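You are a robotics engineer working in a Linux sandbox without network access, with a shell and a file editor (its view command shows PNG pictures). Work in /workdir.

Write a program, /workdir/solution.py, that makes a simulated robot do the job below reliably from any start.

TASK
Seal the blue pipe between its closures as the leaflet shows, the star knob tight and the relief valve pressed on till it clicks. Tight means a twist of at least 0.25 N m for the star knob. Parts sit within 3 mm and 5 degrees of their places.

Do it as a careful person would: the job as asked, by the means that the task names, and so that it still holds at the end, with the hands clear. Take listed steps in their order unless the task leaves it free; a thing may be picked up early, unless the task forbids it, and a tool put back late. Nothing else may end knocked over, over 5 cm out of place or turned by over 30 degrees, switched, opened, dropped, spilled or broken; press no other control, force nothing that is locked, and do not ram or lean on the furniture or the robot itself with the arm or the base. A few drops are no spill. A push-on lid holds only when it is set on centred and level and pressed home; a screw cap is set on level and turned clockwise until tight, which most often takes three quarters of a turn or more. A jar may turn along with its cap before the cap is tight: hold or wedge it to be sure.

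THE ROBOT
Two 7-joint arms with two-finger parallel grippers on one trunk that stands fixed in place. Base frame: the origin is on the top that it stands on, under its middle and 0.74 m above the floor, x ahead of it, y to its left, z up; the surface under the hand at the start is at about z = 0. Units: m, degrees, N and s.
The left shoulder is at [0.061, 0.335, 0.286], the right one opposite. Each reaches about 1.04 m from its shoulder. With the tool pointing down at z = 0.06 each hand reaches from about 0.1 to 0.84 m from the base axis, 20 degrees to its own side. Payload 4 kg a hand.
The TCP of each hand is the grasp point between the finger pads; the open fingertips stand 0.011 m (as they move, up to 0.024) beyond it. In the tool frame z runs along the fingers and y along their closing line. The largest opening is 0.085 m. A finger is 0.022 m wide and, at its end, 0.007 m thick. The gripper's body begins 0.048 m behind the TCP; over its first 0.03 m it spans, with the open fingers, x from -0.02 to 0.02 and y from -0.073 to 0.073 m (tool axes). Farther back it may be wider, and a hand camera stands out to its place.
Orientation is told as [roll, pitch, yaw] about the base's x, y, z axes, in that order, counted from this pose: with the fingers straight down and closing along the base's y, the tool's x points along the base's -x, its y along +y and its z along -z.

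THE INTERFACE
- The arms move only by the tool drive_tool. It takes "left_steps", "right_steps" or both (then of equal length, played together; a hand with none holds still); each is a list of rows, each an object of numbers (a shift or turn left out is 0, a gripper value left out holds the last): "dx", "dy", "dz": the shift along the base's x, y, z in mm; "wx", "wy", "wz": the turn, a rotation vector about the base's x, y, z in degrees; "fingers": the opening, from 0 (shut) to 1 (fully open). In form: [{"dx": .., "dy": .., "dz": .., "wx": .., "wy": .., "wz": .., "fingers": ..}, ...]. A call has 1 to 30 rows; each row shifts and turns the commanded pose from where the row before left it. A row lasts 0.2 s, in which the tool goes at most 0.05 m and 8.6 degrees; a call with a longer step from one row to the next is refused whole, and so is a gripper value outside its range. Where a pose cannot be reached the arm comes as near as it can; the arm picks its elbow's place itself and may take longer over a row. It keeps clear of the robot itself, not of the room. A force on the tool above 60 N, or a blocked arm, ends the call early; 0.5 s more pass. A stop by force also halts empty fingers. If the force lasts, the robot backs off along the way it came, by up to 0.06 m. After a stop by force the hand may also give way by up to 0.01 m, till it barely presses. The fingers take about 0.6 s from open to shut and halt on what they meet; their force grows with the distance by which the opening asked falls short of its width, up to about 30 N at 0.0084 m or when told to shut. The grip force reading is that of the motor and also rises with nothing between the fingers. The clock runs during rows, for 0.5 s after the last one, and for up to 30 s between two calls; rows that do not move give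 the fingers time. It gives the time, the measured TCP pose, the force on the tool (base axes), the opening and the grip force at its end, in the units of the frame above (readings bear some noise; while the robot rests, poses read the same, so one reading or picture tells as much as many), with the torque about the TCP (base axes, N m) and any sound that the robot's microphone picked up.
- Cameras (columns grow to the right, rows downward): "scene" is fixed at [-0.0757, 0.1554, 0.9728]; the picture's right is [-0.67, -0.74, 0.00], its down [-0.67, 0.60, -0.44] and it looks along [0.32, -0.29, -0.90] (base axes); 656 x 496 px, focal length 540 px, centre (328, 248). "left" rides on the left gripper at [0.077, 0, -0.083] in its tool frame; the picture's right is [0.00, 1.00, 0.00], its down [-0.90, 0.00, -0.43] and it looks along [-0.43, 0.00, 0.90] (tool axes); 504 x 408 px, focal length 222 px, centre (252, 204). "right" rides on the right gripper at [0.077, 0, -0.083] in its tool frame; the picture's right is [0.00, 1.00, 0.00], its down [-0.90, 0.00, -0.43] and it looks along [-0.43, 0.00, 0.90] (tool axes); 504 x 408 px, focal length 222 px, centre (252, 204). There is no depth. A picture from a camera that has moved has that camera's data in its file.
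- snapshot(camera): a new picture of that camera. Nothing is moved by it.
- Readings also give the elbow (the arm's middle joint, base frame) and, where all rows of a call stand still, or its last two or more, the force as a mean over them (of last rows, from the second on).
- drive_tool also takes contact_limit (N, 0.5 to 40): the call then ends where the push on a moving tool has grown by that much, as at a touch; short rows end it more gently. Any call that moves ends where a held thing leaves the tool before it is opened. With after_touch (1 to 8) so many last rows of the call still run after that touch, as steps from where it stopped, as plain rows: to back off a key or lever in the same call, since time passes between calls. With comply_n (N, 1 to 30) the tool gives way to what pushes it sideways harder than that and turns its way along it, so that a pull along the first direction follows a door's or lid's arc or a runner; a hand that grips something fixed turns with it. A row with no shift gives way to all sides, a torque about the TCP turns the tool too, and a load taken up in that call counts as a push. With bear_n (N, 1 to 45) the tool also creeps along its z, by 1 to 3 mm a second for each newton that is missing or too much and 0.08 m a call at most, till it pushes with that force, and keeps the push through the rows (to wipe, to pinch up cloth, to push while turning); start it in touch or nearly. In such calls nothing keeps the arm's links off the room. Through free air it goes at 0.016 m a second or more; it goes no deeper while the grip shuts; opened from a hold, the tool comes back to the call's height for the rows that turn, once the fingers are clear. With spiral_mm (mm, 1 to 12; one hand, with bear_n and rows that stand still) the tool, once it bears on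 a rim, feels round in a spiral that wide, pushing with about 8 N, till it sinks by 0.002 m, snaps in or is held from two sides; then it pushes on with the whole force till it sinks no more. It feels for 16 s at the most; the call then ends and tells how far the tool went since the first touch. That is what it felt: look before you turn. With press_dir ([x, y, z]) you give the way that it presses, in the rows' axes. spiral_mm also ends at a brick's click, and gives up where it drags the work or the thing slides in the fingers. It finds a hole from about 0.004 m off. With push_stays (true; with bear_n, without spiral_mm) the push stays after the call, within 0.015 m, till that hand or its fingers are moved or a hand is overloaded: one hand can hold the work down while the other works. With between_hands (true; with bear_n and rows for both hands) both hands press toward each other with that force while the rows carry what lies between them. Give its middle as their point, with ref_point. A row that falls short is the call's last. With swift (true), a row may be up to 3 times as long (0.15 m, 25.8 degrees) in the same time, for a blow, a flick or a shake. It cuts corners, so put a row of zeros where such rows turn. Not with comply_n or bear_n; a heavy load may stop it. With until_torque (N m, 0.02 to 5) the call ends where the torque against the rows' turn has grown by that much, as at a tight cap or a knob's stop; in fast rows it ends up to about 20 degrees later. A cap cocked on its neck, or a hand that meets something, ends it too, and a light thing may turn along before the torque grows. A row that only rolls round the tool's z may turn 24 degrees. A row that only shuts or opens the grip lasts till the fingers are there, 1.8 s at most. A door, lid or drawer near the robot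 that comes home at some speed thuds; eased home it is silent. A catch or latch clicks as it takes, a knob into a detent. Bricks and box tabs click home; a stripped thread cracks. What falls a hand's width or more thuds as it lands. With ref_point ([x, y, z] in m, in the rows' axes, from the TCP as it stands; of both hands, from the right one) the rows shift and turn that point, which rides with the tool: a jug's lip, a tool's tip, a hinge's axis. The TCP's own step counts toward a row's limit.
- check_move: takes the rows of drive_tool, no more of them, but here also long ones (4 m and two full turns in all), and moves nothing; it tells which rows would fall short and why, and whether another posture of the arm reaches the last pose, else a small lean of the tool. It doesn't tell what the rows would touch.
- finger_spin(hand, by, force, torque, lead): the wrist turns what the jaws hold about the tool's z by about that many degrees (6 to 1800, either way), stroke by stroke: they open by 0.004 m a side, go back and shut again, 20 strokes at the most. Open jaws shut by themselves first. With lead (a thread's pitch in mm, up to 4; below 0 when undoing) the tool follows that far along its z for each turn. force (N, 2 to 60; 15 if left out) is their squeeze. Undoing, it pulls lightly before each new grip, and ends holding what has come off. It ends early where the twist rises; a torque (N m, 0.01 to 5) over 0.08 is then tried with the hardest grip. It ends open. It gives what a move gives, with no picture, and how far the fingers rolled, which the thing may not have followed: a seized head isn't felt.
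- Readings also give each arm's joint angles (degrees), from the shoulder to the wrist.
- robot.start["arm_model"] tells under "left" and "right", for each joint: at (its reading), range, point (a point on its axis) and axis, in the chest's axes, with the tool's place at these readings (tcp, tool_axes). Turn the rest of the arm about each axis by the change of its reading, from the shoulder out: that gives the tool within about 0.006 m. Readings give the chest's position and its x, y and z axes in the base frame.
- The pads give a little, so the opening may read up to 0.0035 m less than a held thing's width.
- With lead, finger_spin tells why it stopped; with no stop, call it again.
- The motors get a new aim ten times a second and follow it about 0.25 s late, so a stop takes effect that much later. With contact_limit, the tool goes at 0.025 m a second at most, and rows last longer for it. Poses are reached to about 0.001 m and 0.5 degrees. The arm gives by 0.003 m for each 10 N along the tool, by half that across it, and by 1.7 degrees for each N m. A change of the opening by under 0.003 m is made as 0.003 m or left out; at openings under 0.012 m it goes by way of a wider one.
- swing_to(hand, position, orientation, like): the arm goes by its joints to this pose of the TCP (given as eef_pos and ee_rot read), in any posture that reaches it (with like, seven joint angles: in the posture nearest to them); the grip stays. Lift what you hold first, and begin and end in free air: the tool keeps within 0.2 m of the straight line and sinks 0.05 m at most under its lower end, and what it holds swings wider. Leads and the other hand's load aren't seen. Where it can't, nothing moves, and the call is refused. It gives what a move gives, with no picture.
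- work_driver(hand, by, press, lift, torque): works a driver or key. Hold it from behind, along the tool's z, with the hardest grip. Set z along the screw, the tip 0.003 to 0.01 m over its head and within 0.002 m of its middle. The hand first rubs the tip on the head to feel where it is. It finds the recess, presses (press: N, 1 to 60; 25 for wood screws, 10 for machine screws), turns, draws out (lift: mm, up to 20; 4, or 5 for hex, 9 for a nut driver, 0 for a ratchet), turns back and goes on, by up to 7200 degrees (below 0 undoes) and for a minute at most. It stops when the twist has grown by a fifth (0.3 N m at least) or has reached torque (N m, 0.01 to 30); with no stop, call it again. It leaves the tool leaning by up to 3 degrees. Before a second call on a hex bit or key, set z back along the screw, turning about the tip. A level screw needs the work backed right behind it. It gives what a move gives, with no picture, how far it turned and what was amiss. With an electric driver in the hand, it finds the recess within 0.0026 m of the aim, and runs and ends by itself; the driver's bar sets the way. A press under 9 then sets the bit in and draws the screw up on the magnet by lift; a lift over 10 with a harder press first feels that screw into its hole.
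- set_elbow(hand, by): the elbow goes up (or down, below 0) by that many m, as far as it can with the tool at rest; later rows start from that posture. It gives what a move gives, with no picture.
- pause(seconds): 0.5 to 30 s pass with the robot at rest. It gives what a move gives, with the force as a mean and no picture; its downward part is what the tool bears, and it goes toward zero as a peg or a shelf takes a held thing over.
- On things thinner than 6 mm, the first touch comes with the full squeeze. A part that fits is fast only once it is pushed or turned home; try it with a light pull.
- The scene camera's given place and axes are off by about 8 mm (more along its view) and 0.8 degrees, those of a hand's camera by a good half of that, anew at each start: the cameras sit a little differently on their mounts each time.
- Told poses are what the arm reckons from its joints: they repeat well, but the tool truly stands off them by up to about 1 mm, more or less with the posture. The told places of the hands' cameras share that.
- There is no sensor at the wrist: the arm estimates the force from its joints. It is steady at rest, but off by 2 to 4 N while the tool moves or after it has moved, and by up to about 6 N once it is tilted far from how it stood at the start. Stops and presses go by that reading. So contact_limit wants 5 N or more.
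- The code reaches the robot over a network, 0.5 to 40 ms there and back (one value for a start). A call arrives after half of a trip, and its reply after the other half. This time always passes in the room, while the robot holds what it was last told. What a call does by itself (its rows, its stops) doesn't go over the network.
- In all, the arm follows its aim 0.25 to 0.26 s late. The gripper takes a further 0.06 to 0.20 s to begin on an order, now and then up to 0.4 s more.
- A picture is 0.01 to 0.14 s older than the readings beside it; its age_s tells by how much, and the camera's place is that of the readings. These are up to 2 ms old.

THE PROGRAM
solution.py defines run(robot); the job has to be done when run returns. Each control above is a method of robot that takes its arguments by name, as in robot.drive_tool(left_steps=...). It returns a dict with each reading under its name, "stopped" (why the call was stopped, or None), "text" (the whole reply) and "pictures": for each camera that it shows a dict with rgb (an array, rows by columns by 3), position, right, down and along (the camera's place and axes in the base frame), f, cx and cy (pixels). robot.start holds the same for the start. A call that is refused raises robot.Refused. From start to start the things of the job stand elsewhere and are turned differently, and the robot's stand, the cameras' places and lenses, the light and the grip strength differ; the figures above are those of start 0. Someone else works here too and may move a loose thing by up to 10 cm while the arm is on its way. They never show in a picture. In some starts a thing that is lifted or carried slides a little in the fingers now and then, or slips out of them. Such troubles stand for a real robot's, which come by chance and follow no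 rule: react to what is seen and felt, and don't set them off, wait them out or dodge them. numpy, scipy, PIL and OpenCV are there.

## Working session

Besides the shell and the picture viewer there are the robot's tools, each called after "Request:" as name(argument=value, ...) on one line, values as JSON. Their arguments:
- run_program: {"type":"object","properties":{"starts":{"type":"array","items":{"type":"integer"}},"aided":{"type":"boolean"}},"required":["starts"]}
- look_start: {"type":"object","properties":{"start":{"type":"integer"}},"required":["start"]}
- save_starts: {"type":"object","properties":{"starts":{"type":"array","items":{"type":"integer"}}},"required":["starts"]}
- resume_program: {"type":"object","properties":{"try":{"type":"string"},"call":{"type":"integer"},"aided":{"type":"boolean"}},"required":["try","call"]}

Start 0 reads:
time_s: 0.0
left_eef_pos: [0.4402, 0.1332, 0.2516]
left_ee_rot: [0.0, 0.0, 0.0]
left_contact_force: [0.0, 0.0, 0.0]
left_wrist_torque: [0.0, 0.0, 0.0]
left_grip_width: 0.0853
left_grip_force: 0.1
left_joint angles: [6.3, 22.0, -29.4, 92.9, 11.4, 68.1, 141.8]
left_elbow: [0.215, 0.3188, 0.6771]
right_eef_pos: [0.478, -0.2589, 0.3138]
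right_ee_rot: [0.1, -0.1, 0.0]
right_contact_force: [0.0, 0.0, 0.0]
right_wrist_torque: [0.0, 0.0, 0.0]
right_grip_width: 0.0853
right_grip_force: 0.1
right_joint angles: [-34.7, 34.5, -76.7, 84.7, 33.5, 86.9, 138.6]
right_elbow: [0.246, -0.471, 0.636]
chest position: [-0.0001, 0.0, 0.2859]
chest axes: [[1.0, -0.0002, 0.0], [0.0002, 1.0, 0.0], [0.0, 0.0, 1.0]]
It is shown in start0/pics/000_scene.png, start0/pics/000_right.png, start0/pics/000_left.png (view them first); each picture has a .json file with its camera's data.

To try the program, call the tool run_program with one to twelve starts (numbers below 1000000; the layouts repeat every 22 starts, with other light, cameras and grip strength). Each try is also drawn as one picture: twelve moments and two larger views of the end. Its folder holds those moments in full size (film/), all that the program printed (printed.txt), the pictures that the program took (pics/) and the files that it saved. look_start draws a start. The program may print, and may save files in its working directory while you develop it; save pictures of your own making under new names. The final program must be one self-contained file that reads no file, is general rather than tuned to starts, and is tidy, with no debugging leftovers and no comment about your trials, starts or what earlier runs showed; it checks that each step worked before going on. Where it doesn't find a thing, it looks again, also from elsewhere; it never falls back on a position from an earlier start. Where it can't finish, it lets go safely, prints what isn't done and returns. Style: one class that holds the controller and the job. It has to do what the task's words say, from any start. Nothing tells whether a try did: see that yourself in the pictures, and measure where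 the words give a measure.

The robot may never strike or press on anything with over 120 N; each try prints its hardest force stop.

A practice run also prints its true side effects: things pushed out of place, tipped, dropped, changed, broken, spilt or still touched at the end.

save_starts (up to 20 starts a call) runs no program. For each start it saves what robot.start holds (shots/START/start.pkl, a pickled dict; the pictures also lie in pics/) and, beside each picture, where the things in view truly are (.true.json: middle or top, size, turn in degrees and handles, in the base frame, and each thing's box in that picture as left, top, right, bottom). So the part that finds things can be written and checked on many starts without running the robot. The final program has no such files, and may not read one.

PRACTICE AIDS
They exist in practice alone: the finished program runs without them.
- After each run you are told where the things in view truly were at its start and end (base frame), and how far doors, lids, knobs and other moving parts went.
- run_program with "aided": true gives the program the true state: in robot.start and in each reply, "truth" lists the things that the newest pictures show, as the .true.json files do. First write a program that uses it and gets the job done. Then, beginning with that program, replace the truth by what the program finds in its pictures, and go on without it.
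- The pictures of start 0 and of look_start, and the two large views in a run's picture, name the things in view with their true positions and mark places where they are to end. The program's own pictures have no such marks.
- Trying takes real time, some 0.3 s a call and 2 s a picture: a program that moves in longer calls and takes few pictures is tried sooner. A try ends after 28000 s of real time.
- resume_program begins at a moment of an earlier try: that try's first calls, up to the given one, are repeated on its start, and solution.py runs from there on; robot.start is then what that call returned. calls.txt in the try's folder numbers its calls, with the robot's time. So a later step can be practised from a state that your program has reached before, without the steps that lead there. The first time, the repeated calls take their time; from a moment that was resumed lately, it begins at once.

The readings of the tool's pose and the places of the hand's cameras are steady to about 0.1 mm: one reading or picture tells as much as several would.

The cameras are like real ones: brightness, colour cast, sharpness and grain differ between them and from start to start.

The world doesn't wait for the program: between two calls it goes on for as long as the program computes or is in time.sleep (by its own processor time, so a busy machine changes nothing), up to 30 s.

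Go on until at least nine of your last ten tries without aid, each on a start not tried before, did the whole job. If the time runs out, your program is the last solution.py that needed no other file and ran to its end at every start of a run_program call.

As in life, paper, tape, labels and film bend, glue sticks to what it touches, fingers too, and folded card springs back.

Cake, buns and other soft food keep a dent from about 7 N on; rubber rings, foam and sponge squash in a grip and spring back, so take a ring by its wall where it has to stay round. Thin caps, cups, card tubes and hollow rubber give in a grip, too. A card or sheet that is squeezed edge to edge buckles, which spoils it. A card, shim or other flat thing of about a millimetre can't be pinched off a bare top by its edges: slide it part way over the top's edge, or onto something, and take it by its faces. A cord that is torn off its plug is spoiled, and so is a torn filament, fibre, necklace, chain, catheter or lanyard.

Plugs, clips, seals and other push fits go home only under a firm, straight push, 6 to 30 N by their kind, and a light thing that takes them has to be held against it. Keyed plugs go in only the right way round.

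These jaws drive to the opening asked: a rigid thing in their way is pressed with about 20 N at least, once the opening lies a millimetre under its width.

```bash
cd /workdir; ls -laR . | head -50; cat start0/pics/*.json
```

```text
.:
total 16
drwxr-xr-x  4 agent agent 4096 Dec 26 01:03 .
drwxr-xr-x 22 root  root  4096 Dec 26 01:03 ..
drwxr-xr-x  2 agent agent 4096 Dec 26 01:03 pics
drwxr-xr-x  3 agent agent 4096 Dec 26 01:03 start0

./pics:
total 8
drwxr-xr-x 2 agent agent 4096 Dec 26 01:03 .
drwxr-xr-x 4 agent agent 4096 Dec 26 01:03 ..

./start0:
total 12
drwxr-xr-x 3 agent agent 4096 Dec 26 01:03 .
drwxr-xr-x 4 agent agent 4096 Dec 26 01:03 ..
drwxr-xr-x 2 agent agent 4096 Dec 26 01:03 pics

./start0/pics:
total 888
drwxr-xr-x 2 agent agent   4096 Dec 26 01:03 .
drwxr-xr-x 3 agent agent   4096 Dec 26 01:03 ..
-rw-r--r-- 1 agent agent    197 Jan  1  1970 000_left.json
-rw-r--r-- 1 agent agent 241710 Jan  1  1970 000_left.png
-rw-r--r-- 1 agent agent    196 Jan  1  1970 000_right.json
-rw-r--r-- 1 agent agent 236928 Jan  1  1970 000_right.png
-rw-r--r-- 1 agent agent    199 Jan  1  1970 000_scene.json
-rw-r--r-- 1 agent agent 402470 Jan  1  1970 000_scene.png
{"position": [0.3639, 0.1336, 0.3344], "right": [-0.0003, 1.0, -0.0011], "down": [0.9019, 0.0008, 0.4319], "along": [0.4319, -0.0009, -0.9019], "f": 222.3, "cx": 252.0, "cy": 204.0, "age_s": 0.092}{"position": [0.3999, -0.2586, 0.3961], "right": [-0.0006, 1.0, 0.0007], "down": [0.9016, 0.0003, 0.4326], "along": [0.4326, 0.0009, -0.9016], "f": 222.3, "cx": 252.0, "cy": 204.0, "age_s": 0.092}{"position": [-0.0757, 0.1554, 0.9728], "right": [-0.6689, -0.7434, 0.0], "down": [-0.6688, 0.6018, -0.4365], "along": [0.3245, -0.292, -0.8997], "f": 539.8, "cx": 328.0, "cy": 248.0, "age_s": 0.118}
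```

View /workdir/start0/pics/000_scene.png

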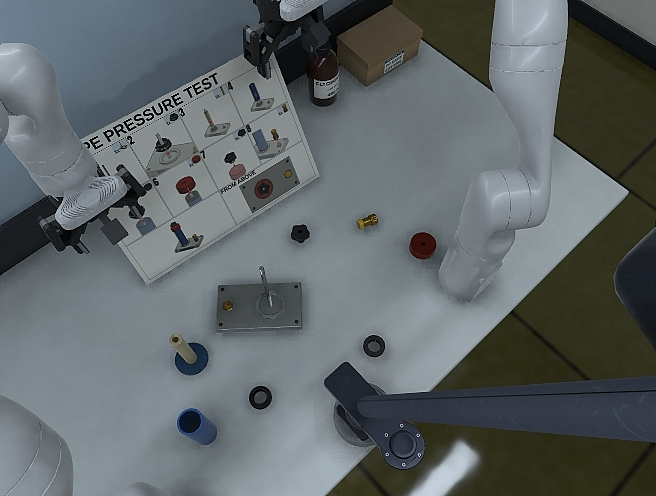

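View /workdir/start0/pics/000_right.png

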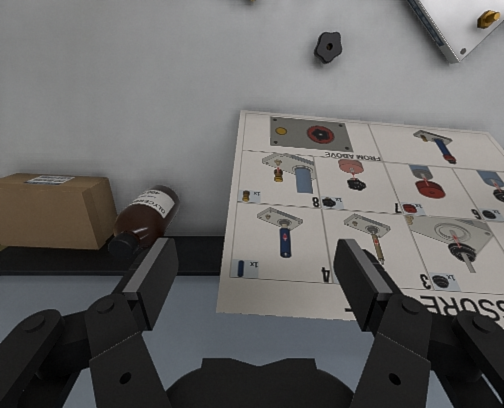

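View /workdir/start0/pics/000_left.png

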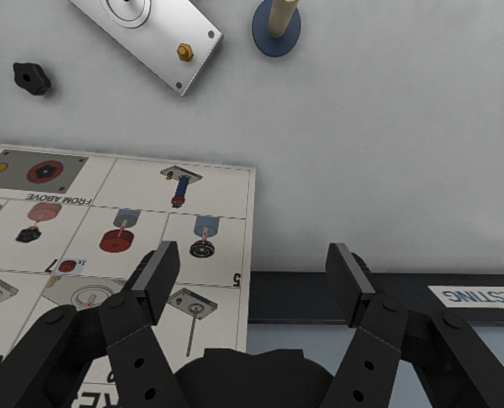

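Request:
look_start(start=0)

```text
time_s: 0.0
left_eef_pos: [0.4402, 0.1332, 0.2516]
left_ee_rot: [0.0, 0.0, 0.0]
left_contact_force: [0.0, 0.0, 0.0]
left_wrist_torque: [0.0, 0.0, 0.0]
left_grip_width: 0.0853
left_grip_force: 0.1
left_joint angles: [6.3, 22.0, -29.4, 92.9, 11.4, 68.1, 141.8]
left_elbow: [0.215, 0.3188, 0.6771]
right_eef_pos: [0.478, -0.2589, 0.3138]
right_ee_rot: [0.1, -0.1, 0.0]
right_contact_force: [0.0, 0.0, 0.0]
right_wrist_torque: [0.0, 0.0, 0.0]
right_grip_width: 0.0853
right_grip_force: 0.1
right_joint angles: [-34.7, 34.5, -76.7, 84.7, 33.5, 86.9, 138.6]
right_elbow: [0.246, -0.471, 0.636]
chest position: [-0.0001, 0.0, 0.2859]
chest axes: [[1.0, -0.0002, 0.0], [0.0002, 1.0, 0.0], [0.0, 0.0, 1.0]]
pictures: runs/001_start0/pics/000_scene.png, runs/001_start0/pics/000_right.png, runs/001_start0/pics/000_left.png
```

Request:
save_starts(starts=[0,1,2,3,4,5,6,7,8,9,10,11,12,13,14,15,16,17,18,19])

```text
shots/0: start.pkl, 
shots/1: start.pkl, pics/000_scene.true.json, pics/000_right.true.json, pics/000_left.true.json
shots/2: start.pkl, pics/000_scene.true.json, pics/000_right.true.json, pics/000_left.true.json
shots/3: start.pkl, pics/000_scene.true.json, pics/000_right.true.json, pics/000_left.true.json
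shots/4: start.pkl, pics/000_scene.true.json, pics/000_right.true.json, pics/000_left.true.json
shots/5: start.pkl, pics/000_scene.true.json, pics/000_right.true.json, pics/000_left.true.json
shots/6: start.pkl, pics/000_scene.true.json, pics/000_right.true.json, pics/000_left.true.json
shots/7: start.pkl, pics/000_scene.true.json, pics/000_right.true.json, pics/000_left.true.json
shots/8: start.pkl, pics/000_scene.true.json, pics/000_right.true.json, pics/000_left.true.json
shots/9: start.pkl, pics/000_scene.true.json, pics/000_right.true.json, pics/000_left.true.json
shots/10: start.pkl, pics/000_scene.true.json, pics/000_right.true.json, pics/000_left.true.json
shots/11: start.pkl, pics/000_scene.true.json, pics/000_right.true.json, pics/000_left.true.json
shots/12: start.pkl, pics/000_scene.true.json, pics/000_right.true.json, pics/000_left.true.json
shots/13: start.pkl, pics/000_scene.true.json, pics/000_right.true.json, pics/000_left.true.json
shots/14: start.pkl, 
shots/15: start.pkl, 
shots/16: start.pkl, pics/000_scene.true.json, pics/000_right.true.json, pics/000_left.true.json
shots/17: start.pkl, pics/000_scene.true.json, pics/000_right.true.json, pics/000_left.true.json
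shots/18: start.pkl, pics/000_scene.true.json, pics/000_right.true.json, pics/000_left.true.json
shots/19: start.pkl, 
```

```bash
cd /workdir; ls -R shots/0 shots/1 shots/14 runs; cat shots/1/pics/000_scene.true.json; echo; python3 -c "
import pickle
d=pickle.load(open('shots/1/start.pkl','rb'))
for k,v in d.items():
    if k!='pictures': print(k,v)
print({k:(list(v.keys())) for k,v in d['pictures'].items()})
"; nproc; free -g; python3 -V; pip list 2>/dev/null
```

```text
runs:
001_start0

runs/001_start0:
pics

runs/001_start0/pics:
000_left.json
000_left.png
000_right.json
000_right.png
000_scene.json
000_scene.png

shots/0:
pics
start.pkl

shots/0/pics:
000_left.json
000_left.png
000_right.json
000_right.png
000_scene.json
000_scene.png

shots/1:
pics
start.pkl

shots/1/pics:
000_left.json
000_left.png
000_left.true.json
000_right.json
000_right.png
000_right.true.json
000_scene.json
000_scene.png
000_scene.true.json

shots/14:
pics
start.pkl

shots/14/pics:
000_left.json
000_left.png
000_right.json
000_right.png
000_scene.json
000_scene.png
{"time_s": 0.0, "things": [{"name": "bottom closure", "centre": [0.179, 0.08, 0.094], "size": [0.16, 0.09, 0.187], "yaw": 104.0, "tilt": 0, "foot_top_z": [0.0, 0.187], "box": [272, 216, 381, 344]}, {"name": "pipe seal", "centre": [0.166, 0.234, 0.008], "size": [0.04, 0.04, 0.016], "yaw": -52.0, "tilt": 0, "foot_top_z": [0.0, 0.016], "box": [263, 240, 286, 259]}, {"name": "filler core", "centre": [0.267, 0.328, 0.065], "size": [0.021, 0.021, 0.114], "yaw": -75.0, "tilt": 0, "foot_top_z": [0.008, 0.122], "box": [292, 152, 304, 208]}, {"name": "test pipe", "centre": [0.185, 0.314, 0.06], "size": [0.04, 0.04, 0.12], "yaw": -52.0, "tilt": 0, "foot_top_z": [0.0, 0.12], "box": [250, 165, 275, 231]}, {"name": "pipe seal", "centre": [0.204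, -0.081, 0.008], "size": [0.04, 0.04, 0.016], "yaw": -112.0, "tilt": 180, "foot_top_z": [0.0, 0.016], "box": [383, 348, 411, 373]}, {"name": "top closure", "centre": [0.126, -0.164, 0.01], "size": [0.052, 0.052, 0.02], "yaw": -18.0, "tilt": 0, "foot_top_z": [0.0, 0.02], "box": [366, 408, 406, 451]}, {"name": "star knob", "centre": [0.332, -0.086, 0.012], "size": [0.037, 0.035, 0.023], "yaw": -75.0, "tilt": 0, "foot_top_z": [0.0, 0.023], "box": [453, 316, 479, 339]}, {"name": "leaflet", "centre": [0.51, 0.09, 0.133], "size": [0.42, 0.193, 0.265], "yaw": -99.0, "tilt": 0, "foot_top_z": [0.0, 0.265], "box": [379, 53, 573, 329]}, {"name": "reagent bottle", "centre": [0.59, -0.34, 0.078], "size": [0.072, 0.072, 0.156], "yaw": -105.0, "tilt": 0, "foot_top_z": [0.0, 0.156]}, {"name": "core peg", "centre": [0.267, 0.328, 0.016], "size": [0.06, 0.06, 0.032], "yaw": -75.0, "tilt": 0, "foot_top_z": [0.0, 0.032], "box": [283, 197, 314, 217]}]}
stopped None
text time_s: 0.0
left_eef_pos: [0.5036, 0.3259, 0.301]
left_ee_rot: [0.0, -0.1, 0.0]
left_contact_force: [0.0, 0.0, 0.0]
left_wrist_torque: [0.0, 0.0, 0.0]
left_grip_width: 0.0853
left_grip_force: 0.0
left_joint angles: [-39.3, 33.9, -68.7, 82.9, 31.5, 84.3, 150.9]
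left_elbow: [0.232, 0.483, 0.638]
right_eef_pos: [0.4515, -0.0858, 0.2504]
right_ee_rot: [0.0, 0.1, 0.1]
right_contact_force: [0.0, 0.0, 0.0]
right_wrist_torque: [0.0, 0.0, 0.0]
right_grip_width: 0.0853
right_grip_force: 0.1
right_joint angles: [12.7, 26.5, -29.0, 86.5, 13.2, 70.5, 136.5]
right_elbow: [0.2421, -0.295, 0.6638]
chest position: [0.0001, -0.0, 0.2858]
chest axes: [[1.0, -0.0002, 0.0], [0.0002, 1.0, 0.0], [0.0, 0.0, 1.0]]
time_s 0.0
left_eef_pos [0.5036, 0.3259, 0.301]
left_ee_rot [0.0, -0.1, 0.0]
left_contact_force [0.0, 0.0, 0.0]
left_wrist_torque [0.0, 0.0, 0.0]
left_grip_width 0.0853
left_grip_force 0.0
left_joint angles [-39.3, 33.9, -68.7, 82.9, 31.5, 84.3, 150.9]
left_elbow [0.232, 0.483, 0.638]
right_eef_pos [0.4515, -0.0858, 0.2504]
right_ee_rot [0.0, 0.1, 0.1]
right_contact_force [0.0, 0.0, 0.0]
right_wrist_torque [0.0, 0.0, 0.0]
right_grip_width 0.0853
right_grip_force 0.1
right_joint angles [12.7, 26.5, -29.0, 86.5, 13.2, 70.5, 136.5]
right_elbow [0.2421, -0.295, 0.6638]
chest position [0.0001, -0.0, 0.2858]
chest axes [[1.0, -0.0002, 0.0], [0.0002, 1.0, 0.0], [0.0, 0.0, 1.0]]
arm_model {'left': {'at': [-39.26, 33.95, -68.71, 82.88, 31.55, 84.3, 150.93], 'range': [[-175.0, 175.0], [-126.0, 126.0], [-175.0, 175.0], [2.0, 145.0], [-175.0, 175.0], [-117.0, 117.0], [-175.0, 175.0]], 'point': [[0.06, 0.33, -0.1283], [0.0566, 0.3342, 0.0], [0.1435, 0.4135, 0.1746], [0.2321, 0.4829, 0.3524], [0.4112, 0.3773, 0.3352], [0.5032, 0.326, 0.3248], [0.5033, 0.3259, 0.1573]], 'axis': [[0.0, 0.0, -1.0], [-0.6329, 0.7743, 0.0], [0.4324, 0.3534, 0.8295], [0.3686, 0.7703, -0.5203], [0.8701, -0.4829, -0.0985], [0.4853, 0.8744, 0.0004], [0.0009, -0.0001, -1.0]], 'slides': [False, False, False, False, False, False, False], 'tcp': [0.5034, 0.3259, 0.0153], 'tool_axes':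 [[-1.0, -0.0007, -0.0009], [-0.0007, 1.0, -0.0001], [0.0009, -0.0001, -1.0]]}, 'right': {'at': [12.73, 26.5, -29.03, 86.49, 13.23, 70.54, 136.46], 'range': [[-175.0, 175.0], [-126.0, 126.0], [-175.0, 175.0], [2.0, 145.0], [-175.0, 175.0], [-117.0, 117.0], [-175.0, 175.0]], 'point': [[0.06, -0.33, -0.1283], [0.0612, -0.3352, 0.0], [0.1542, -0.3208, 0.1883], [0.2418, -0.2953, 0.378], [0.38, -0.1549, 0.3096], [0.4521, -0.0858, 0.2742], [0.4517, -0.0858, 0.1067]], 'axis': [[0.0, 0.0, 1.0], [-0.2203, 0.9754, 0.0], [-0.4352, -0.0983, -0.8949], [-0.6162, 0.7572, 0.2165], [-0.6818, -0.6505, 0.3346], [-0.6901, 0.7237, 0.0009], [0.0017, 0.0005, 1.0]], 'slides': [False, False, False, False, False, False, False], 'tcp': [0.4514, -0.0858, -0.0353], 'tool_axes': [[-1.0, -0.0017, 0.0017], [-0.0017, 1.0, -0.0004], [-0.0017, -0.0005, -1.0]]}}
{'scene': ['position', 'right', 'down', 'along', 'f', 'cx', 'cy', 'age_s', 'rgb'], 'right': ['position', 'right', 'down', 'along', 'f', 'cx', 'cy', 'age_s', 'rgb'], 'left': ['position', 'right', 'down', 'along', 'f', 'cx', 'cy', 'age_s', 'rgb']}
2
               total        used        free      shared  buff/cache   available
Mem:               3           0           3           0           0           3
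Swap:              0           0           0
Python 3.13.15
```

View /workdir/runs/001_start0/pics/000_scene.png

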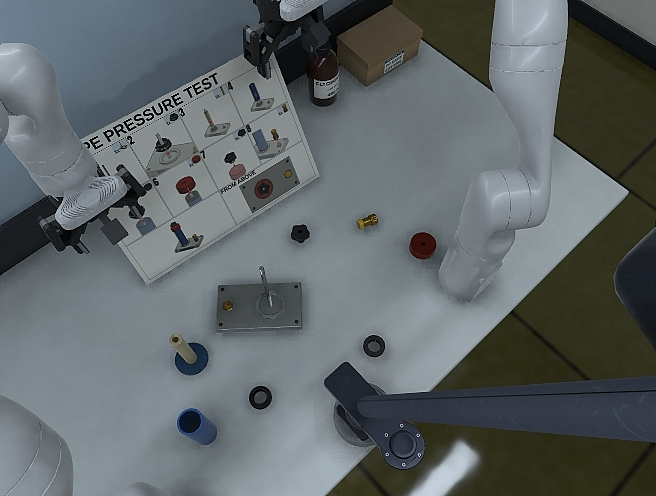

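```bash
cd /workdir; python3 -c "
import json,glob
for s in range(20):
    seen={}
    for c in ['scene','left','right']:
        try: d=json.load(open(f'shots/{s}/pics/000_{c}.true.json'))
        except: continue
        for t in d['things']:
            seen[(t['name'],tuple(t['centre']))]=t
    print('START',s)
    for k,t in sorted(seen.items()):
        print('  ',{a:b for a,b in t.items() if a not in('box',)})
" | head -150
python3 -c "
from PIL import Image
W=Image.new('RGB',(656*3,496*2))
for i,s in enumerate([1,2,3,4,5,6]):
    W.paste(Image.open(f'/workdir/shots/{s}/pics/000_scene.png'),((i%3)*656,(i//3)*496))
W.save('/workdir/pics/m1.png')
import numpy,scipy,cv2;print(numpy.__version__,scipy.__version__,cv2.__version__)
"
```

```text
START 0
START 1
   {'name': 'bottom closure', 'centre': [0.179, 0.08, 0.094], 'size': [0.16, 0.09, 0.187], 'yaw': 104.0, 'tilt': 0, 'foot_top_z': [0.0, 0.187]}
   {'name': 'core peg', 'centre': [0.267, 0.328, 0.016], 'size': [0.06, 0.06, 0.032], 'yaw': -75.0, 'tilt': 0, 'foot_top_z': [0.0, 0.032]}
   {'name': 'filler core', 'centre': [0.267, 0.328, 0.065], 'size': [0.021, 0.021, 0.114], 'yaw': -75.0, 'tilt': 0, 'foot_top_z': [0.008, 0.122]}
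   {'name': 'leaflet', 'centre': [0.51, 0.09, 0.133], 'size': [0.42, 0.193, 0.265], 'yaw': -99.0, 'tilt': 0, 'foot_top_z': [0.0, 0.265]}
   {'name': 'pipe seal', 'centre': [0.166, 0.234, 0.008], 'size': [0.04, 0.04, 0.016], 'yaw': -52.0, 'tilt': 0, 'foot_top_z': [0.0, 0.016]}
   {'name': 'pipe seal', 'centre': [0.204, -0.081, 0.008], 'size': [0.04, 0.04, 0.016], 'yaw': -112.0, 'tilt': 180, 'foot_top_z': [0.0, 0.016]}
   {'name': 'reagent bottle', 'centre': [0.59, -0.34, 0.078], 'size': [0.072, 0.072, 0.156], 'yaw': -105.0, 'tilt': 0, 'foot_top_z': [0.0, 0.156]}
   {'name': 'star knob', 'centre': [0.332, -0.086, 0.012], 'size': [0.037, 0.035, 0.023], 'yaw': -75.0, 'tilt': 0, 'foot_top_z': [0.0, 0.023]}
   {'name': 'test pipe', 'centre': [0.185, 0.314, 0.06], 'size': [0.04, 0.04, 0.12], 'yaw': -52.0, 'tilt': 0, 'foot_top_z': [0.0, 0.12]}
   {'name': 'top closure', 'centre': [0.126, -0.164, 0.01], 'size': [0.052, 0.052, 0.02], 'yaw': -18.0, 'tilt': 0, 'foot_top_z': [0.0, 0.02]}
START 2
   {'name': 'bottom closure', 'centre': [0.209, 0.013, 0.094], 'size': [0.16, 0.09, 0.187], 'yaw': -110.0, 'tilt': 0, 'foot_top_z': [0.0, 0.187]}
   {'name': 'filler core', 'centre': [0.053, 0.139, 0.065], 'size': [0.021, 0.021, 0.114], 'yaw': -82.0, 'tilt': 0, 'foot_top_z': [0.008, 0.122]}
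   {'name': 'leaflet', 'centre': [0.416, -0.059, 0.133], 'size': [0.42, 0.193, 0.265], 'yaw': -97.0, 'tilt': 0, 'foot_top_z': [0.0, 0.265]}
   {'name': 'pipe seal', 'centre': [0.029, 0.245, 0.008], 'size': [0.04, 0.04, 0.016], 'yaw': 88.0, 'tilt': 0, 'foot_top_z': [0.0, 0.016]}
   {'name': 'pipe seal', 'centre': [0.079, -0.102, 0.008], 'size': [0.04, 0.04, 0.016], 'yaw': -110.0, 'tilt': 180, 'foot_top_z': [0.0, 0.016]}
   {'name': 'reagent bottle', 'centre': [0.54, -0.39, 0.078], 'size': [0.072, 0.072, 0.156], 'yaw': -105.0, 'tilt': 0, 'foot_top_z': [0.0, 0.156]}
   {'name': 'relief valve', 'centre': [0.147, -0.269, 0.02], 'size': [0.022, 0.022, 0.04], 'yaw': -102.0, 'tilt': 0, 'foot_top_z': [0.0, 0.04]}
   {'name': 'retain box', 'centre': [0.54, -0.57, 0.038], 'size': [0.17, 0.11, 0.075], 'yaw': -93.0, 'tilt': 0, 'foot_top_z': [0.0, 0.075]}
   {'name': 'star knob', 'centre': [0.242, -0.171, 0.012], 'size': [0.037, 0.035, 0.023], 'yaw': -91.0, 'tilt': 0, 'foot_top_z': [0.0, 0.023]}
   {'name': 'test pipe', 'centre': [0.163, 0.208, 0.06], 'size': [0.04, 0.04, 0.12], 'yaw': 48.0, 'tilt': 0, 'foot_top_z': [0.0, 0.12]}
   {'name': 'top closure', 'centre': [-0.008, -0.205, 0.01], 'size': [0.052, 0.052, 0.02], 'yaw': -102.0, 'tilt': 0, 'foot_top_z': [0.0, 0.02]}
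START 3
   {'name': 'bottom closure', 'centre': [0.27, -0.331, 0.094], 'size': [0.16, 0.09, 0.187], 'yaw': 102.0, 'tilt': 0, 'foot_top_z': [0.0, 0.187]}
   {'name': 'filler core', 'centre': [0.175, -0.117, 0.065], 'size': [0.021, 0.021, 0.114], 'yaw': -59.0, 'tilt': 0, 'foot_top_z': [0.008, 0.122]}
   {'name': 'leaflet', 'centre': [0.431, -0.103, 0.133], 'size': [0.42, 0.193, 0.265], 'yaw': -35.0, 'tilt': 0, 'foot_top_z': [0.0, 0.265]}
   {'name': 'pipe seal', 'centre': [0.142, -0.236, 0.008], 'size': [0.04, 0.04, 0.016], 'yaw': -107.0, 'tilt': 0, 'foot_top_z': [0.0, 0.016]}
   {'name': 'pipe seal', 'centre': [0.36, -0.502, 0.008], 'size': [0.04, 0.04, 0.016], 'yaw': -64.0, 'tilt': 180, 'foot_top_z': [0.0, 0.016]}
   {'name': 'relief valve', 'centre': [0.439, -0.47, 0.011], 'size': [0.022, 0.022, 0.04], 'yaw': 23.0, 'tilt': 90, 'foot_top_z': [0.0, 0.022]}
   {'name': 'star knob', 'centre': [0.425, -0.392, 0.012], 'size': [0.037, 0.035, 0.023], 'yaw': -25.0, 'tilt': 0, 'foot_top_z': [0.0, 0.023]}
   {'name': 'test pipe', 'centre': [0.059, -0.143, 0.06], 'size': [0.04, 0.04, 0.12], 'yaw': -29.0, 'tilt': 0, 'foot_top_z': [0.0, 0.12]}
   {'name': 'top closure', 'centre': [0.417, -0.557, 0.01], 'size': [0.052, 0.052, 0.02], 'yaw': -21.0, 'tilt': 0, 'foot_top_z': [0.0, 0.02]}
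START 4
   {'name': 'bottom closure', 'centre': [0.145, -0.063, 0.094], 'size': [0.16, 0.09, 0.187], 'yaw': -101.0, 'tilt': 0, 'foot_top_z': [0.0, 0.187]}
   {'name': 'core peg', 'centre': [0.265, 0.109, 0.016], 'size': [0.06, 0.06, 0.032], 'yaw': -69.0, 'tilt': 0, 'foot_top_z': [0.0, 0.032]}
   {'name': 'filler core', 'centre': [0.265, 0.109, 0.065], 'size': [0.021, 0.021, 0.114], 'yaw': -69.0, 'tilt': 0, 'foot_top_z': [0.008, 0.122]}
   {'name': 'leaflet', 'centre': [0.477, 0.038, 0.133], 'size': [0.42, 0.193, 0.265], 'yaw': -76.0, 'tilt': 0, 'foot_top_z': [0.0, 0.265]}
   {'name': 'pipe seal', 'centre': [0.003, -0.163, 0.008], 'size': [0.04, 0.04, 0.016], 'yaw': -103.0, 'tilt': 180, 'foot_top_z': [0.0, 0.016]}
   {'name': 'pipe seal', 'centre': [0.055, 0.118, 0.008], 'size': [0.04, 0.04, 0.016], 'yaw': 10.0, 'tilt': 0, 'foot_top_z': [0.0, 0.016]}
   {'name': 'reagent bottle', 'centre': [0.59, -0.54, 0.078], 'size': [0.072, 0.072, 0.156], 'yaw': -105.0, 'tilt': 0, 'foot_top_z': [0.0, 0.156]}
   {'name': 'relief valve', 'centre': [0.355, -0.338, 0.011], 'size': [0.022, 0.022, 0.04], 'yaw': -138.0, 'tilt': 90, 'foot_top_z': [0.0, 0.022]}
   {'name': 'retain box', 'centre': [0.59, -0.72, 0.038], 'size': [0.17, 0.11, 0.075], 'yaw': -93.0, 'tilt': 0, 'foot_top_z': [0.0, 0.075]}
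   {'name': 'star knob', 'centre': [0.2, -0.26, 0.012], 'size': [0.037, 0.035, 0.023], 'yaw': 99.0, 'tilt': 0, 'foot_top_z': [0.0, 0.023]}
   {'name': 'test pipe', 'centre': [0.163, 0.187, 0.06], 'size': [0.04, 0.04, 0.12], 'yaw': -89.0, 'tilt': 0, 'foot_top_z': [0.0, 0.12]}
   {'name': 'top closure', 'centre': [0.165, -0.39, 0.01], 'size': [0.052, 0.052, 0.02], 'yaw': -113.0, 'tilt': 0, 'foot_top_z': [0.0, 0.02]}
START 5
   {'name': 'bottom closure', 'centre': [0.172, 0.024, 0.094], 'size': [0.16, 0.09, 0.187], 'yaw': -76.0, 'tilt': 0, 'foot_top_z': [0.0, 0.187]}
   {'name': 'core peg', 'centre': [0.221, 0.171, 0.016], 'size': [0.06, 0.06, 0.032], 'yaw': -86.0, 'tilt': 0, 'foot_top_z': [0.0, 0.032]}
   {'name': 'filler core', 'centre': [0.221, 0.171, 0.065], 'size': [0.021, 0.021, 0.114], 'yaw': -86.0, 'tilt': 0, 'foot_top_z': [0.008, 0.122]}
   {'name': 'leaflet', 'centre': [0.43, 0.18, 0.133], 'size': [0.42, 0.193, 0.265], 'yaw': -102.0, 'tilt': 0, 'foot_top_z': [0.0, 0.265]}
   {'name': 'pipe seal', 'centre': [0.035, 0.15, 0.008], 'size': [0.04, 0.04, 0.016], 'yaw': -109.0, 'tilt': 0, 'foot_top_z': [0.0, 0.016]}
   {'name': 'pipe seal', 'centre': [0.058, -0.095, 0.008], 'size': [0.04, 0.04, 0.016], 'yaw': -60.0, 'tilt': 180, 'foot_top_z': [0.0, 0.016]}
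   {'name': 'reagent bottle', 'centre': [0.54, -0.39, 0.078], 'size': [0.072, 0.072, 0.156], 'yaw': -105.0, 'tilt': 0, 'foot_top_z': [0.0, 0.156]}
   {'name': 'relief valve', 'centre': [0.136, -0.115, 0.011], 'size': [0.022, 0.022, 0.04], 'yaw': 151.0, 'tilt': 90, 'foot_top_z': [0.0, 0.022]}
   {'name': 'star knob', 'centre': [0.3, -0.117, 0.012], 'size': [0.037, 0.035, 0.023], 'yaw': -115.0, 'tilt': 0, 'foot_top_z': [0.0, 0.023]}
   {'name': 'test pipe', 'centre': [0.158, 0.341, 0.06], 'size': [0.04, 0.04, 0.12], 'yaw': -49.0, 'tilt': 0, 'foot_top_z': [0.0, 0.12]}
   {'name': 'top closure', 'centre': [0.011, -0.196, 0.01], 'size': [0.052, 0.052, 0.02], 'yaw': 5.0, 'tilt': 0, 'foot_top_z': [0.0, 0.02]}
START 6
   {'name': 'bottom closure', 'centre': [0.193, 0.079, 0.094], 'size': [0.16, 0.09, 0.187], 'yaw': -68.0, 'tilt': 0, 'foot_top_z': [0.0, 0.187]}
   {'name': 'core peg', 'centre': [0.246, 0.294, 0.016], 'size': [0.06, 0.06, 0.032], 'yaw': -119.0, 'tilt': 0, 'foot_top_z': [0.0, 0.032]}
   {'name': 'filler core', 'centre': [0.246, 0.294, 0.065], 'size': [0.021, 0.021, 0.114], 'yaw': -119.0, 'tilt': 0, 'foot_top_z': [0.008, 0.122]}
   {'name': 'leaflet', 'centre': [0.471, 0.124, 0.133], 'size': [0.42, 0.193, 0.265], 'yaw': -89.0, 'tilt': 0, 'foot_top_z': [0.0, 0.265]}
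   {'name': 'pipe seal', 'centre': [0.04, 0.133, 0.008], 'size': [0.04, 0.04, 0.016], 'yaw': 25.0, 'tilt': 0, 'foot_top_z': [0.0, 0.016]}
   {'name': 'pipe seal', 'centre': [0.145, -0.093, 0.008], 'size': [0.04, 0.04, 0.016], 'yaw': -112.0, 'tilt': 180, 'foot_top_z': [0.0, 0.016]}
   {'name': 'reagent bottle', 'centre': [0.59, -0.34, 0.078], 'size': [0.072, 0.072, 0.156], 'yaw': -105.0, 'tilt': 0, 'foot_top_z': [0.0, 0.156]}
   {'name': 'relief valve', 'centre': [0.335, -0.104, 0.011], 'size': [0.022, 0.022, 0.04], 'yaw': 68.0, 'tilt': 90, 'foot_top_z': [0.0, 0.022]}
   {'name': 'star knob', 'centre': [0.242, -0.108, 0.012], 'size': [0.037, 0.035, 0.023], 'yaw': -99.0, 'tilt': 0, 'foot_top_z': [0.0, 0.023]}
   {'name': 'test pipe', 'centre': [0.233, 0.401, 0.06], 'size': [0.04, 0.04, 0.12], 'yaw': 28.0, 'tilt': 0, 'foot_top_z': [0.0, 0.12]}
   {'name': 'top closure', 'centre': [0.13, -0.168, 0.01], 'size': [0.052, 0.052, 0.02], 'yaw': -104.0, 'tilt': 0, 'foot_top_z': [0.0, 0.02]}
START 7
   {'name': 'bottom closure', 'centre': [0.157, -0.199, 0.094], 'size': [0.16, 0.09, 0.187], 'yaw': -91.0, 'tilt': 0, 'foot_top_z': [0.0, 0.187]}
   {'name': 'filler core', 'centre': [0.191, 0.059, 0.065], 'size': [0.021, 0.021, 0.114], 'yaw': -129.0, 'tilt': 0, 'foot_top_z': [0.008, 0.122]}
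   {'name': 'leaflet', 'centre': [0.464, -0.266, 0.133], 'size': [0.42, 0.193, 0.265], 'yaw': -102.0, 'tilt': 0, 'foot_top_z': [0.0, 0.265]}
   {'name': 'pipe seal', 'centre': [0.008, -0.227, 0.008], 'size': [0.04, 0.04, 0.016], 'yaw': -100.0, 'tilt': 180, 'foot_top_z': [0.0, 0.016]}
   {'name': 'pipe seal', 'centre': [0.042, -0.111, 0.008], 'size': [0.04, 0.04, 0.016], 'yaw': -60.0, 'tilt': 0, 'foot_top_z': [0.0, 0.016]}
   {'name': 'reagent bottle', 'centre': [0.54, -0.59, 0.078], 'size': [0.072, 0.072, 0.156], 'yaw': -105.0, 'tilt': 0, 'foot_top_z': [0.0, 0.156]}
   {'name': 'relief valve', 'centre': [0.198, -0.394, 0.011], 'size': [0.022, 0.022, 0.04], 'yaw': -70.0, 'tilt': 90, 'foot_top_z': [0.0, 0.022]}
   {'name': 'retain box', 'centre': [0.54, -0.77, 0.038], 'size': [0.17, 0.11, 0.075], 'yaw': -93.0, 'tilt': 0, 'foot_top_z': [0.0, 0.075]}
   {'name': 'star knob', 'centre': [0.269, -0.273, 0.012], 'size': [0.037, 0.035, 0.023], 'yaw': -147.0, 'tilt': 0, 'foot_top_z': [0.0, 0.023]}
   {'name': 'test pipe', 'centre': [0.174, -0.045, 0.06], 'size': [0.04, 0.04, 0.12], 'yaw': 45.0, 'tilt': 0, 'foot_top_z': [0.0, 0.12]}
   {'name': 'top closure', 'centre': [0.059, -0.438, 0.01], 'size': [0.052, 0.052, 0.02], 'yaw': -87.0, 'tilt': 0, 'foot_top_z': [0.0, 0.02]}
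START 8
   {'name': 'bottom closure', 'centre': [0.265, -0.132, 0.094], 'size': [0.16, 0.09, 0.187], 'yaw': -154.0, 'tilt': 0, 'foot_top_z': [0.0, 0.187]}
   {'name': 'leaflet', 'centre': [0.482, -0.092, 0.133], 'size': [0.42, 0.193, 0.265], 'yaw': -87.0, 'tilt': 0, 'foot_top_z': [0.0, 0.265]}
   {'name': 'pipe seal', 'centre': [0.039, -0.196, 0.008], 'size': [0.04, 0.04, 0.016], 'yaw': -97.0, 'tilt': 180, 'foot_top_z': [0.0, 0.016]}
   {'name': 'pipe seal', 'centre': [0.223, 0.007, 0.008], 'size': [0.04, 0.04, 0.016], 'yaw': 155.0, 'tilt': 0, 'foot_top_z': [0.0, 0.016]}
   {'name': 'reagent bottle', 'centre': [0.59, -0.54, 0.078], 'size': [0.072, 0.072, 0.156], 'yaw': -105.0, 'tilt': 0, 'foot_top_z': [0.0, 0.156]}
   {'name': 'relief valve', 'centre': [0.179, -0.262, 0.02], 'size': [0.022, 0.022, 0.04], 'yaw': -86.0, 'tilt': 0, 'foot_top_z': [0.0, 0.04]}
   {'name': 'retain box', 'centre': [0.59, -0.72, 0.038], 'size': [0.17, 0.11, 0.075], 'yaw': -93.0, 'tilt': 0, 'foot_top_z': [0.0, 0.075]}
   {'name': 'star knob', 'centre': [0.263, -0.258, 0.012], 'size': [0.037, 0.035, 0.023], 'yaw': -111.0, 'tilt': 0, 'foot_top_z': [0.0, 0.023]}
   {'name': 'test pipe', 'centre': [0.089, 0.216, 0.06], 'size': [0.04, 0.04, 0.12], 'yaw': -115.0, 'tilt': 0, 'foot_top_z': [0.0, 0.12]}
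   {'name': 'top closure', 'centre': [0.182, -0.377, 0.01], 'size': [0.052, 0.052, 0.02], 'yaw': -54.0, 'tilt': 0, 'foot_top_z': [0.0, 0.02]}
START 9
   {'name': 'bottom closure', 'centre': [0.201, -0.037, 0.094], 'size': [0.16, 0.09, 0.187], 'yaw': -73.0, 'tilt': 0, 'foot_top_z': [0.0, 0.187]}
   {'name': 'core peg', 'centre': [0.275, 0.179, 0.016], 'size': [0.06, 0.06, 0.032], 'yaw': -82.0, 'tilt': 0, 'foot_top_z': [0.0, 0.032]}
   {'name': 'filler core', 'centre': [0.275, 0.179, 0.065], 'size': [0.021, 0.021, 0.114], 'yaw': -82.0, 'tilt': 0, 'foot_top_z': [0.008, 0.122]}
   {'name': 'leaflet', 'centre': [0.491, 0.04, 0.133], 'size': [0.42, 0.193, 0.265], 'yaw': -96.0, 'tilt': 0, 'foot_top_z': [0.0, 0.265]}
   {'name': 'pipe seal', 'centre': [0.085, -0.16, 0.008], 'size': [0.04, 0.04, 0.016], 'yaw': -77.0, 'tilt': 180, 'foot_top_z': [0.0, 0.016]}
   {'name': 'pipe seal', 'centre': [0.146, 0.215, 0.008], 'size': [0.04, 0.04, 0.016], 'yaw': -68.0, 'tilt': 0, 'foot_top_z': [0.0, 0.016]}
   {'name': 'reagent bottle', 'centre': [0.59, -0.44, 0.078], 'size': [0.072, 0.072, 0.156], 'yaw': -105.0, 'tilt': 0, 'foot_top_z': [0.0, 0.156]}
   {'name': 'relief valve', 'centre': [0.328, -0.145, 0.011], 'size': [0.022, 0.022, 0.04], 'yaw': 148.0, 'tilt': 90, 'foot_top_z': [0.0, 0.022]}
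   {'name': 'star knob', 'centre': [0.183, -0.167, 0.012], 'size': [0.037, 0.035, 0.023], 'yaw': -65.0, 'tilt': 0, 'foot_top_z': [0.0, 0.023]}
   {'name': 'test pipe', 'centre': [0.168, 0.318, 0.06], 'size': [0.04, 0.04, 0.12], 'yaw': -110.0, 'tilt': 0, 'foot_top_z': [0.0, 0.12]}
   {'name': 'top closure', 'centre': [0.165, -0.265, 0.01], 'size': [0.052, 0.052, 0.02], 'yaw': -115.0, 'tilt': 0, 'foot_top_z': [0.0, 0.02]}
START 10
   {'name': 'bottom closure', 'centre': [0.274, -0.294, 0.094], 'size': [0.16, 0.09, 0.187], 'yaw': 7.0, 'tilt': 0, 'foot_top_z': [0.0, 0.187]}
   {'name': 'core peg', 'centre': [0.281, -0.09, 0.016], 'size': [0.06, 0.06, 0.032], 'yaw': -51.0, 'tilt': 0, 'foot_top_z': [0.0, 0.032]}
   {'name': 'filler core', 'centre': [0.281, -0.09, 0.065], 'size': [0.021, 0.021, 0.114], 'yaw': -51.0, 'tilt': 0, 'foot_top_z': [0.008, 0.122]}
   {'name': 'leaflet', 'centre': [0.587, -0.17, 0.133], 'size': [0.42, 0.193, 0.265], 'yaw': -39.0, 'tilt': 0, 'foot_top_z': [0.0, 0.265]}
   {'name': 'pipe seal', 'centre': [0.122, -0.256, 0.008], 'size': [0.04, 0.04, 0.016], 'yaw': -41.0, 'tilt': 0, 'foot_top_z': [0.0, 0.016]}
   {'name': 'pipe seal', 'centre': [0.295, -0.475, 0.008], 'size': [0.04, 0.04, 0.016], 'yaw': -62.0, 'tilt': 180, 'foot_top_z': [0.0, 0.016]}
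   {'name': 'relief valve', 'centre': [0.382, -0.394, 0.02], 'size': [0.022, 0.022, 0.04], 'yaw': -33.0, 'tilt': 0, 'foot_top_z': [0.0, 0.04]}
   {'name': 'star knob', 'centre': [0.475, -0.302, 0.012], 'size': [0.037, 0.035, 0.023], 'yaw': -58.0, 'tilt': 0, 'foot_top_z': [0.0, 0.023]}
   {'name': 'test pipe', 'centre': [0.045, -0.168, 0.06], 'size': [0.04, 0.04, 0.12], 'yaw': 35.0, 'tilt': 0, 'foot_top_z': [0.0, 0.12]}
   {'name': 'top closure', 'centre': [0.399, -0.545, 0.01], 'size': [0.052, 0.052, 0.02], 'yaw': -73.0, 'tilt': 0, 'foot_top_z': [0.0, 0.02]}
START 11
   {'name': 'bottom closure', 'centre': [0.19, -0.122, 0.094], 'size': [0.16, 0.09, 0.187], 'yaw': -115.0, 'tilt': 0, 'foot_top_z': [0.0, 0.187]}
   {'name': 'filler core', 'centre': [0.092, 0.066, 0.065], 'size': [0.021, 0.021, 0.114], 'yaw': -95.0, 'tilt': 0, 'foot_top_z': [0.008, 0.122]}
   {'name': 'leaflet', 'centre': [0.401, -0.188, 0.133], 'size': [0.42, 0.193, 0.265], 'yaw': -95.0, 'tilt': 0, 'foot_top_z': [0.0, 0.265]}
   {'name': 'pipe seal', 'centre': [0.047, -0.105, 0.008], 'size': [0.04, 0.04, 0.016], 'yaw': -98.0, 'tilt': 0, 'foot_top_z': [0.0, 0.016]}
   {'name': 'pipe seal', 'centre': [0.149, -0.288, 0.008], 'size': [0.04, 0.04, 0.016], 'yaw': -120.0, 'tilt': 180, 'foot_top_z': [0.0, 0.016]}
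   {'name': 'reagent bottle', 'centre': [0.54, -0.59, 0.078], 'size': [0.072, 0.072, 0.156], 'yaw': -105.0, 'tilt': 0, 'foot_top_z': [0.0, 0.156]}
   {'name': 'relief valve', 'centre': [0.178, -0.455, 0.011], 'size': [0.022, 0.022, 0.04], 'yaw': 29.0, 'tilt': 90, 'foot_top_z': [0.0, 0.022]}
   {'name': 'retain box', 'centre': [0.54, -0.77, 0.038], 'size': [0.17, 0.11, 0.075], 'yaw': -93.0, 'tilt': 0, 'foot_top_z': [0.0, 0.075]}
   {'name': 'star knob', 'centre': [0.174, -0.368, 0.012], 'size': [0.037, 0.035, 0.023], 'yaw': -85.0, 'tilt': 0, 'foot_top_z': [0.0, 0.023]}
   {'name': 'test pipe', 'centre': [-0.01, 0.1, 0.06], 'size': [0.04, 0.04, 0.12], 'yaw': -163.0, 'tilt': 0, 'foot_top_z': [0.0, 0.12]}
START 12
   {'name': 'bottom closure', 'centre': [0.189, 0.069, 0.094], 'size': [0.16, 0.09, 0.187], 'yaw': 90.0, 'tilt': 0, 'foot_top_z': [0.0, 0.187]}
   {'name': 'core peg', 'centre': [0.233, 0.279, 0.016], 'size': [0.06, 0.06, 0.032], 'yaw': -76.0, 'tilt': 0, 'foot_top_z': [0.0, 0.032]}
   {'name': 'filler core', 'centre': [0.233, 0.279, 0.065], 'size': [0.021, 0.021, 0.114], 'yaw': -76.0, 'tilt': 0, 'foot_top_z': [0.008, 0.122]}
   {'name': 'leaflet', 'centre': [0.428, 0.105, 0.133], 'size': [0.42, 0.193, 0.265], 'yaw': -79.0, 'tilt': 0, 'foot_top_z': [0.0, 0.265]}
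   {'name': 'pipe seal', 'centre': [0.014, 0.101, 0.008], 'size': [0.04, 0.04, 0.016], 'yaw': -106.0, 'tilt': 0, 'foot_top_z': [0.0, 0.016]}
   {'name': 'pipe seal', 'centre': [0.185, -0.053, 0.008], 'size': [0.04, 0.04, 0.016], 'yaw': -97.0, 'tilt': 180, 'foot_top_z': [0.0, 0.016]}
   {'name': 'reagent bottle', 'centre': [0.54, -0.39, 0.078], 'size': [0.072, 0.072, 0.156], 'yaw': -105.0, 'tilt': 0, 'foot_top_z': [0.0, 0.156]}
   {'name': 'relief valve', 'centre': [0.318, -0.186, 0.02], 'size': [0.022, 0.022, 0.04], 'yaw': -118.0, 'tilt': 0, 'foot_top_z': [0.0, 0.04]}
   {'name': 'star knob', 'centre': [0.175, -0.165, 0.012], 'size': [0.037, 0.035, 0.023], 'yaw': 61.0, 'tilt': 0, 'foot_top_z': [0.0, 0.023]}
   {'name': 'test pipe', 'centre': [-0.037, 0.206, 0.06], 'size': [0.04, 0.04, 0.12], 'yaw': -48.0, 'tilt': 0, 'foot_top_z': [0.0, 0.12]}
   {'name': 'top closure', 'centre': [0.042, -0.233, 0.01], 'size': [0.052, 0.052, 0.02], 'yaw': -78.0, 'tilt': 0, 'foot_top_z': [0.0, 0.02]}
START 13
   {'name': 'bottom closure', 'centre': [0.222, 0.289, 0.094], 'size': [0.16, 0.09, 0.187], 'yaw': -115.0, 'tilt': 0, 'foot_top_z': [0.0, 0.187]}
   {'name': 'core peg', 'centre': [0.253, 0.541, 0.016], 'size': [0.06, 0.06, 0.032], 'yaw': -103.0, 'tilt': 0, 'foot_top_z': [0.0, 0.032]}
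   {'name': 'filler core', 'centre': [0.253, 0.541, 0.065], 'size': [0.021, 0.021, 0.114], 'yaw': -103.0, 'tilt': 0, 'foot_top_z': [0.008, 0.122]}
   {'name': 'leaflet', 'centre': [0.477, 0.379, 0.133], 'size': [0.42, 0.193, 0.265], 'yaw': -72.0, 'tilt': 0, 'foot_top_z': [0.0, 0.265]}
   {'name': 'pipe seal', 'centre': [0.143, 0.155, 0.008], 'size': [0.04, 0.04, 0.016], 'yaw': -104.0, 'tilt': 180, 'foot_top_z': [0.0, 0.016]}
   {'name': 'pipe seal', 'centre': [0.197, 0.451, 0.008], 'size': [0.04, 0.04, 0.016], 'yaw': -101.0, 'tilt': 0, 'foot_top_z': [0.0, 0.016]}
   {'name': 'reagent bottle', 'centre': [0.59, -0.14, 0.078], 'size': [0.072, 0.072, 0.156], 'yaw': -105.0, 'tilt': 0, 'foot_top_z': [0.0, 0.156]}
   {'name': 'relief valve', 'centre': [0.353, 0.087, 0.011], 'size': [0.022, 0.022, 0.04], 'yaw': -16.0, 'tilt': 90, 'foot_top_z': [0.0, 0.022]}
   {'name': 'star knob', 'centre': [0.229, 0.161, 0.012], 'size': [0.037, 0.035, 0.023], 'yaw': -97.0, 'tilt': 0, 'foot_top_z': [0.0, 0.023]}
2.3.5 1.16.1 4.12.0
```

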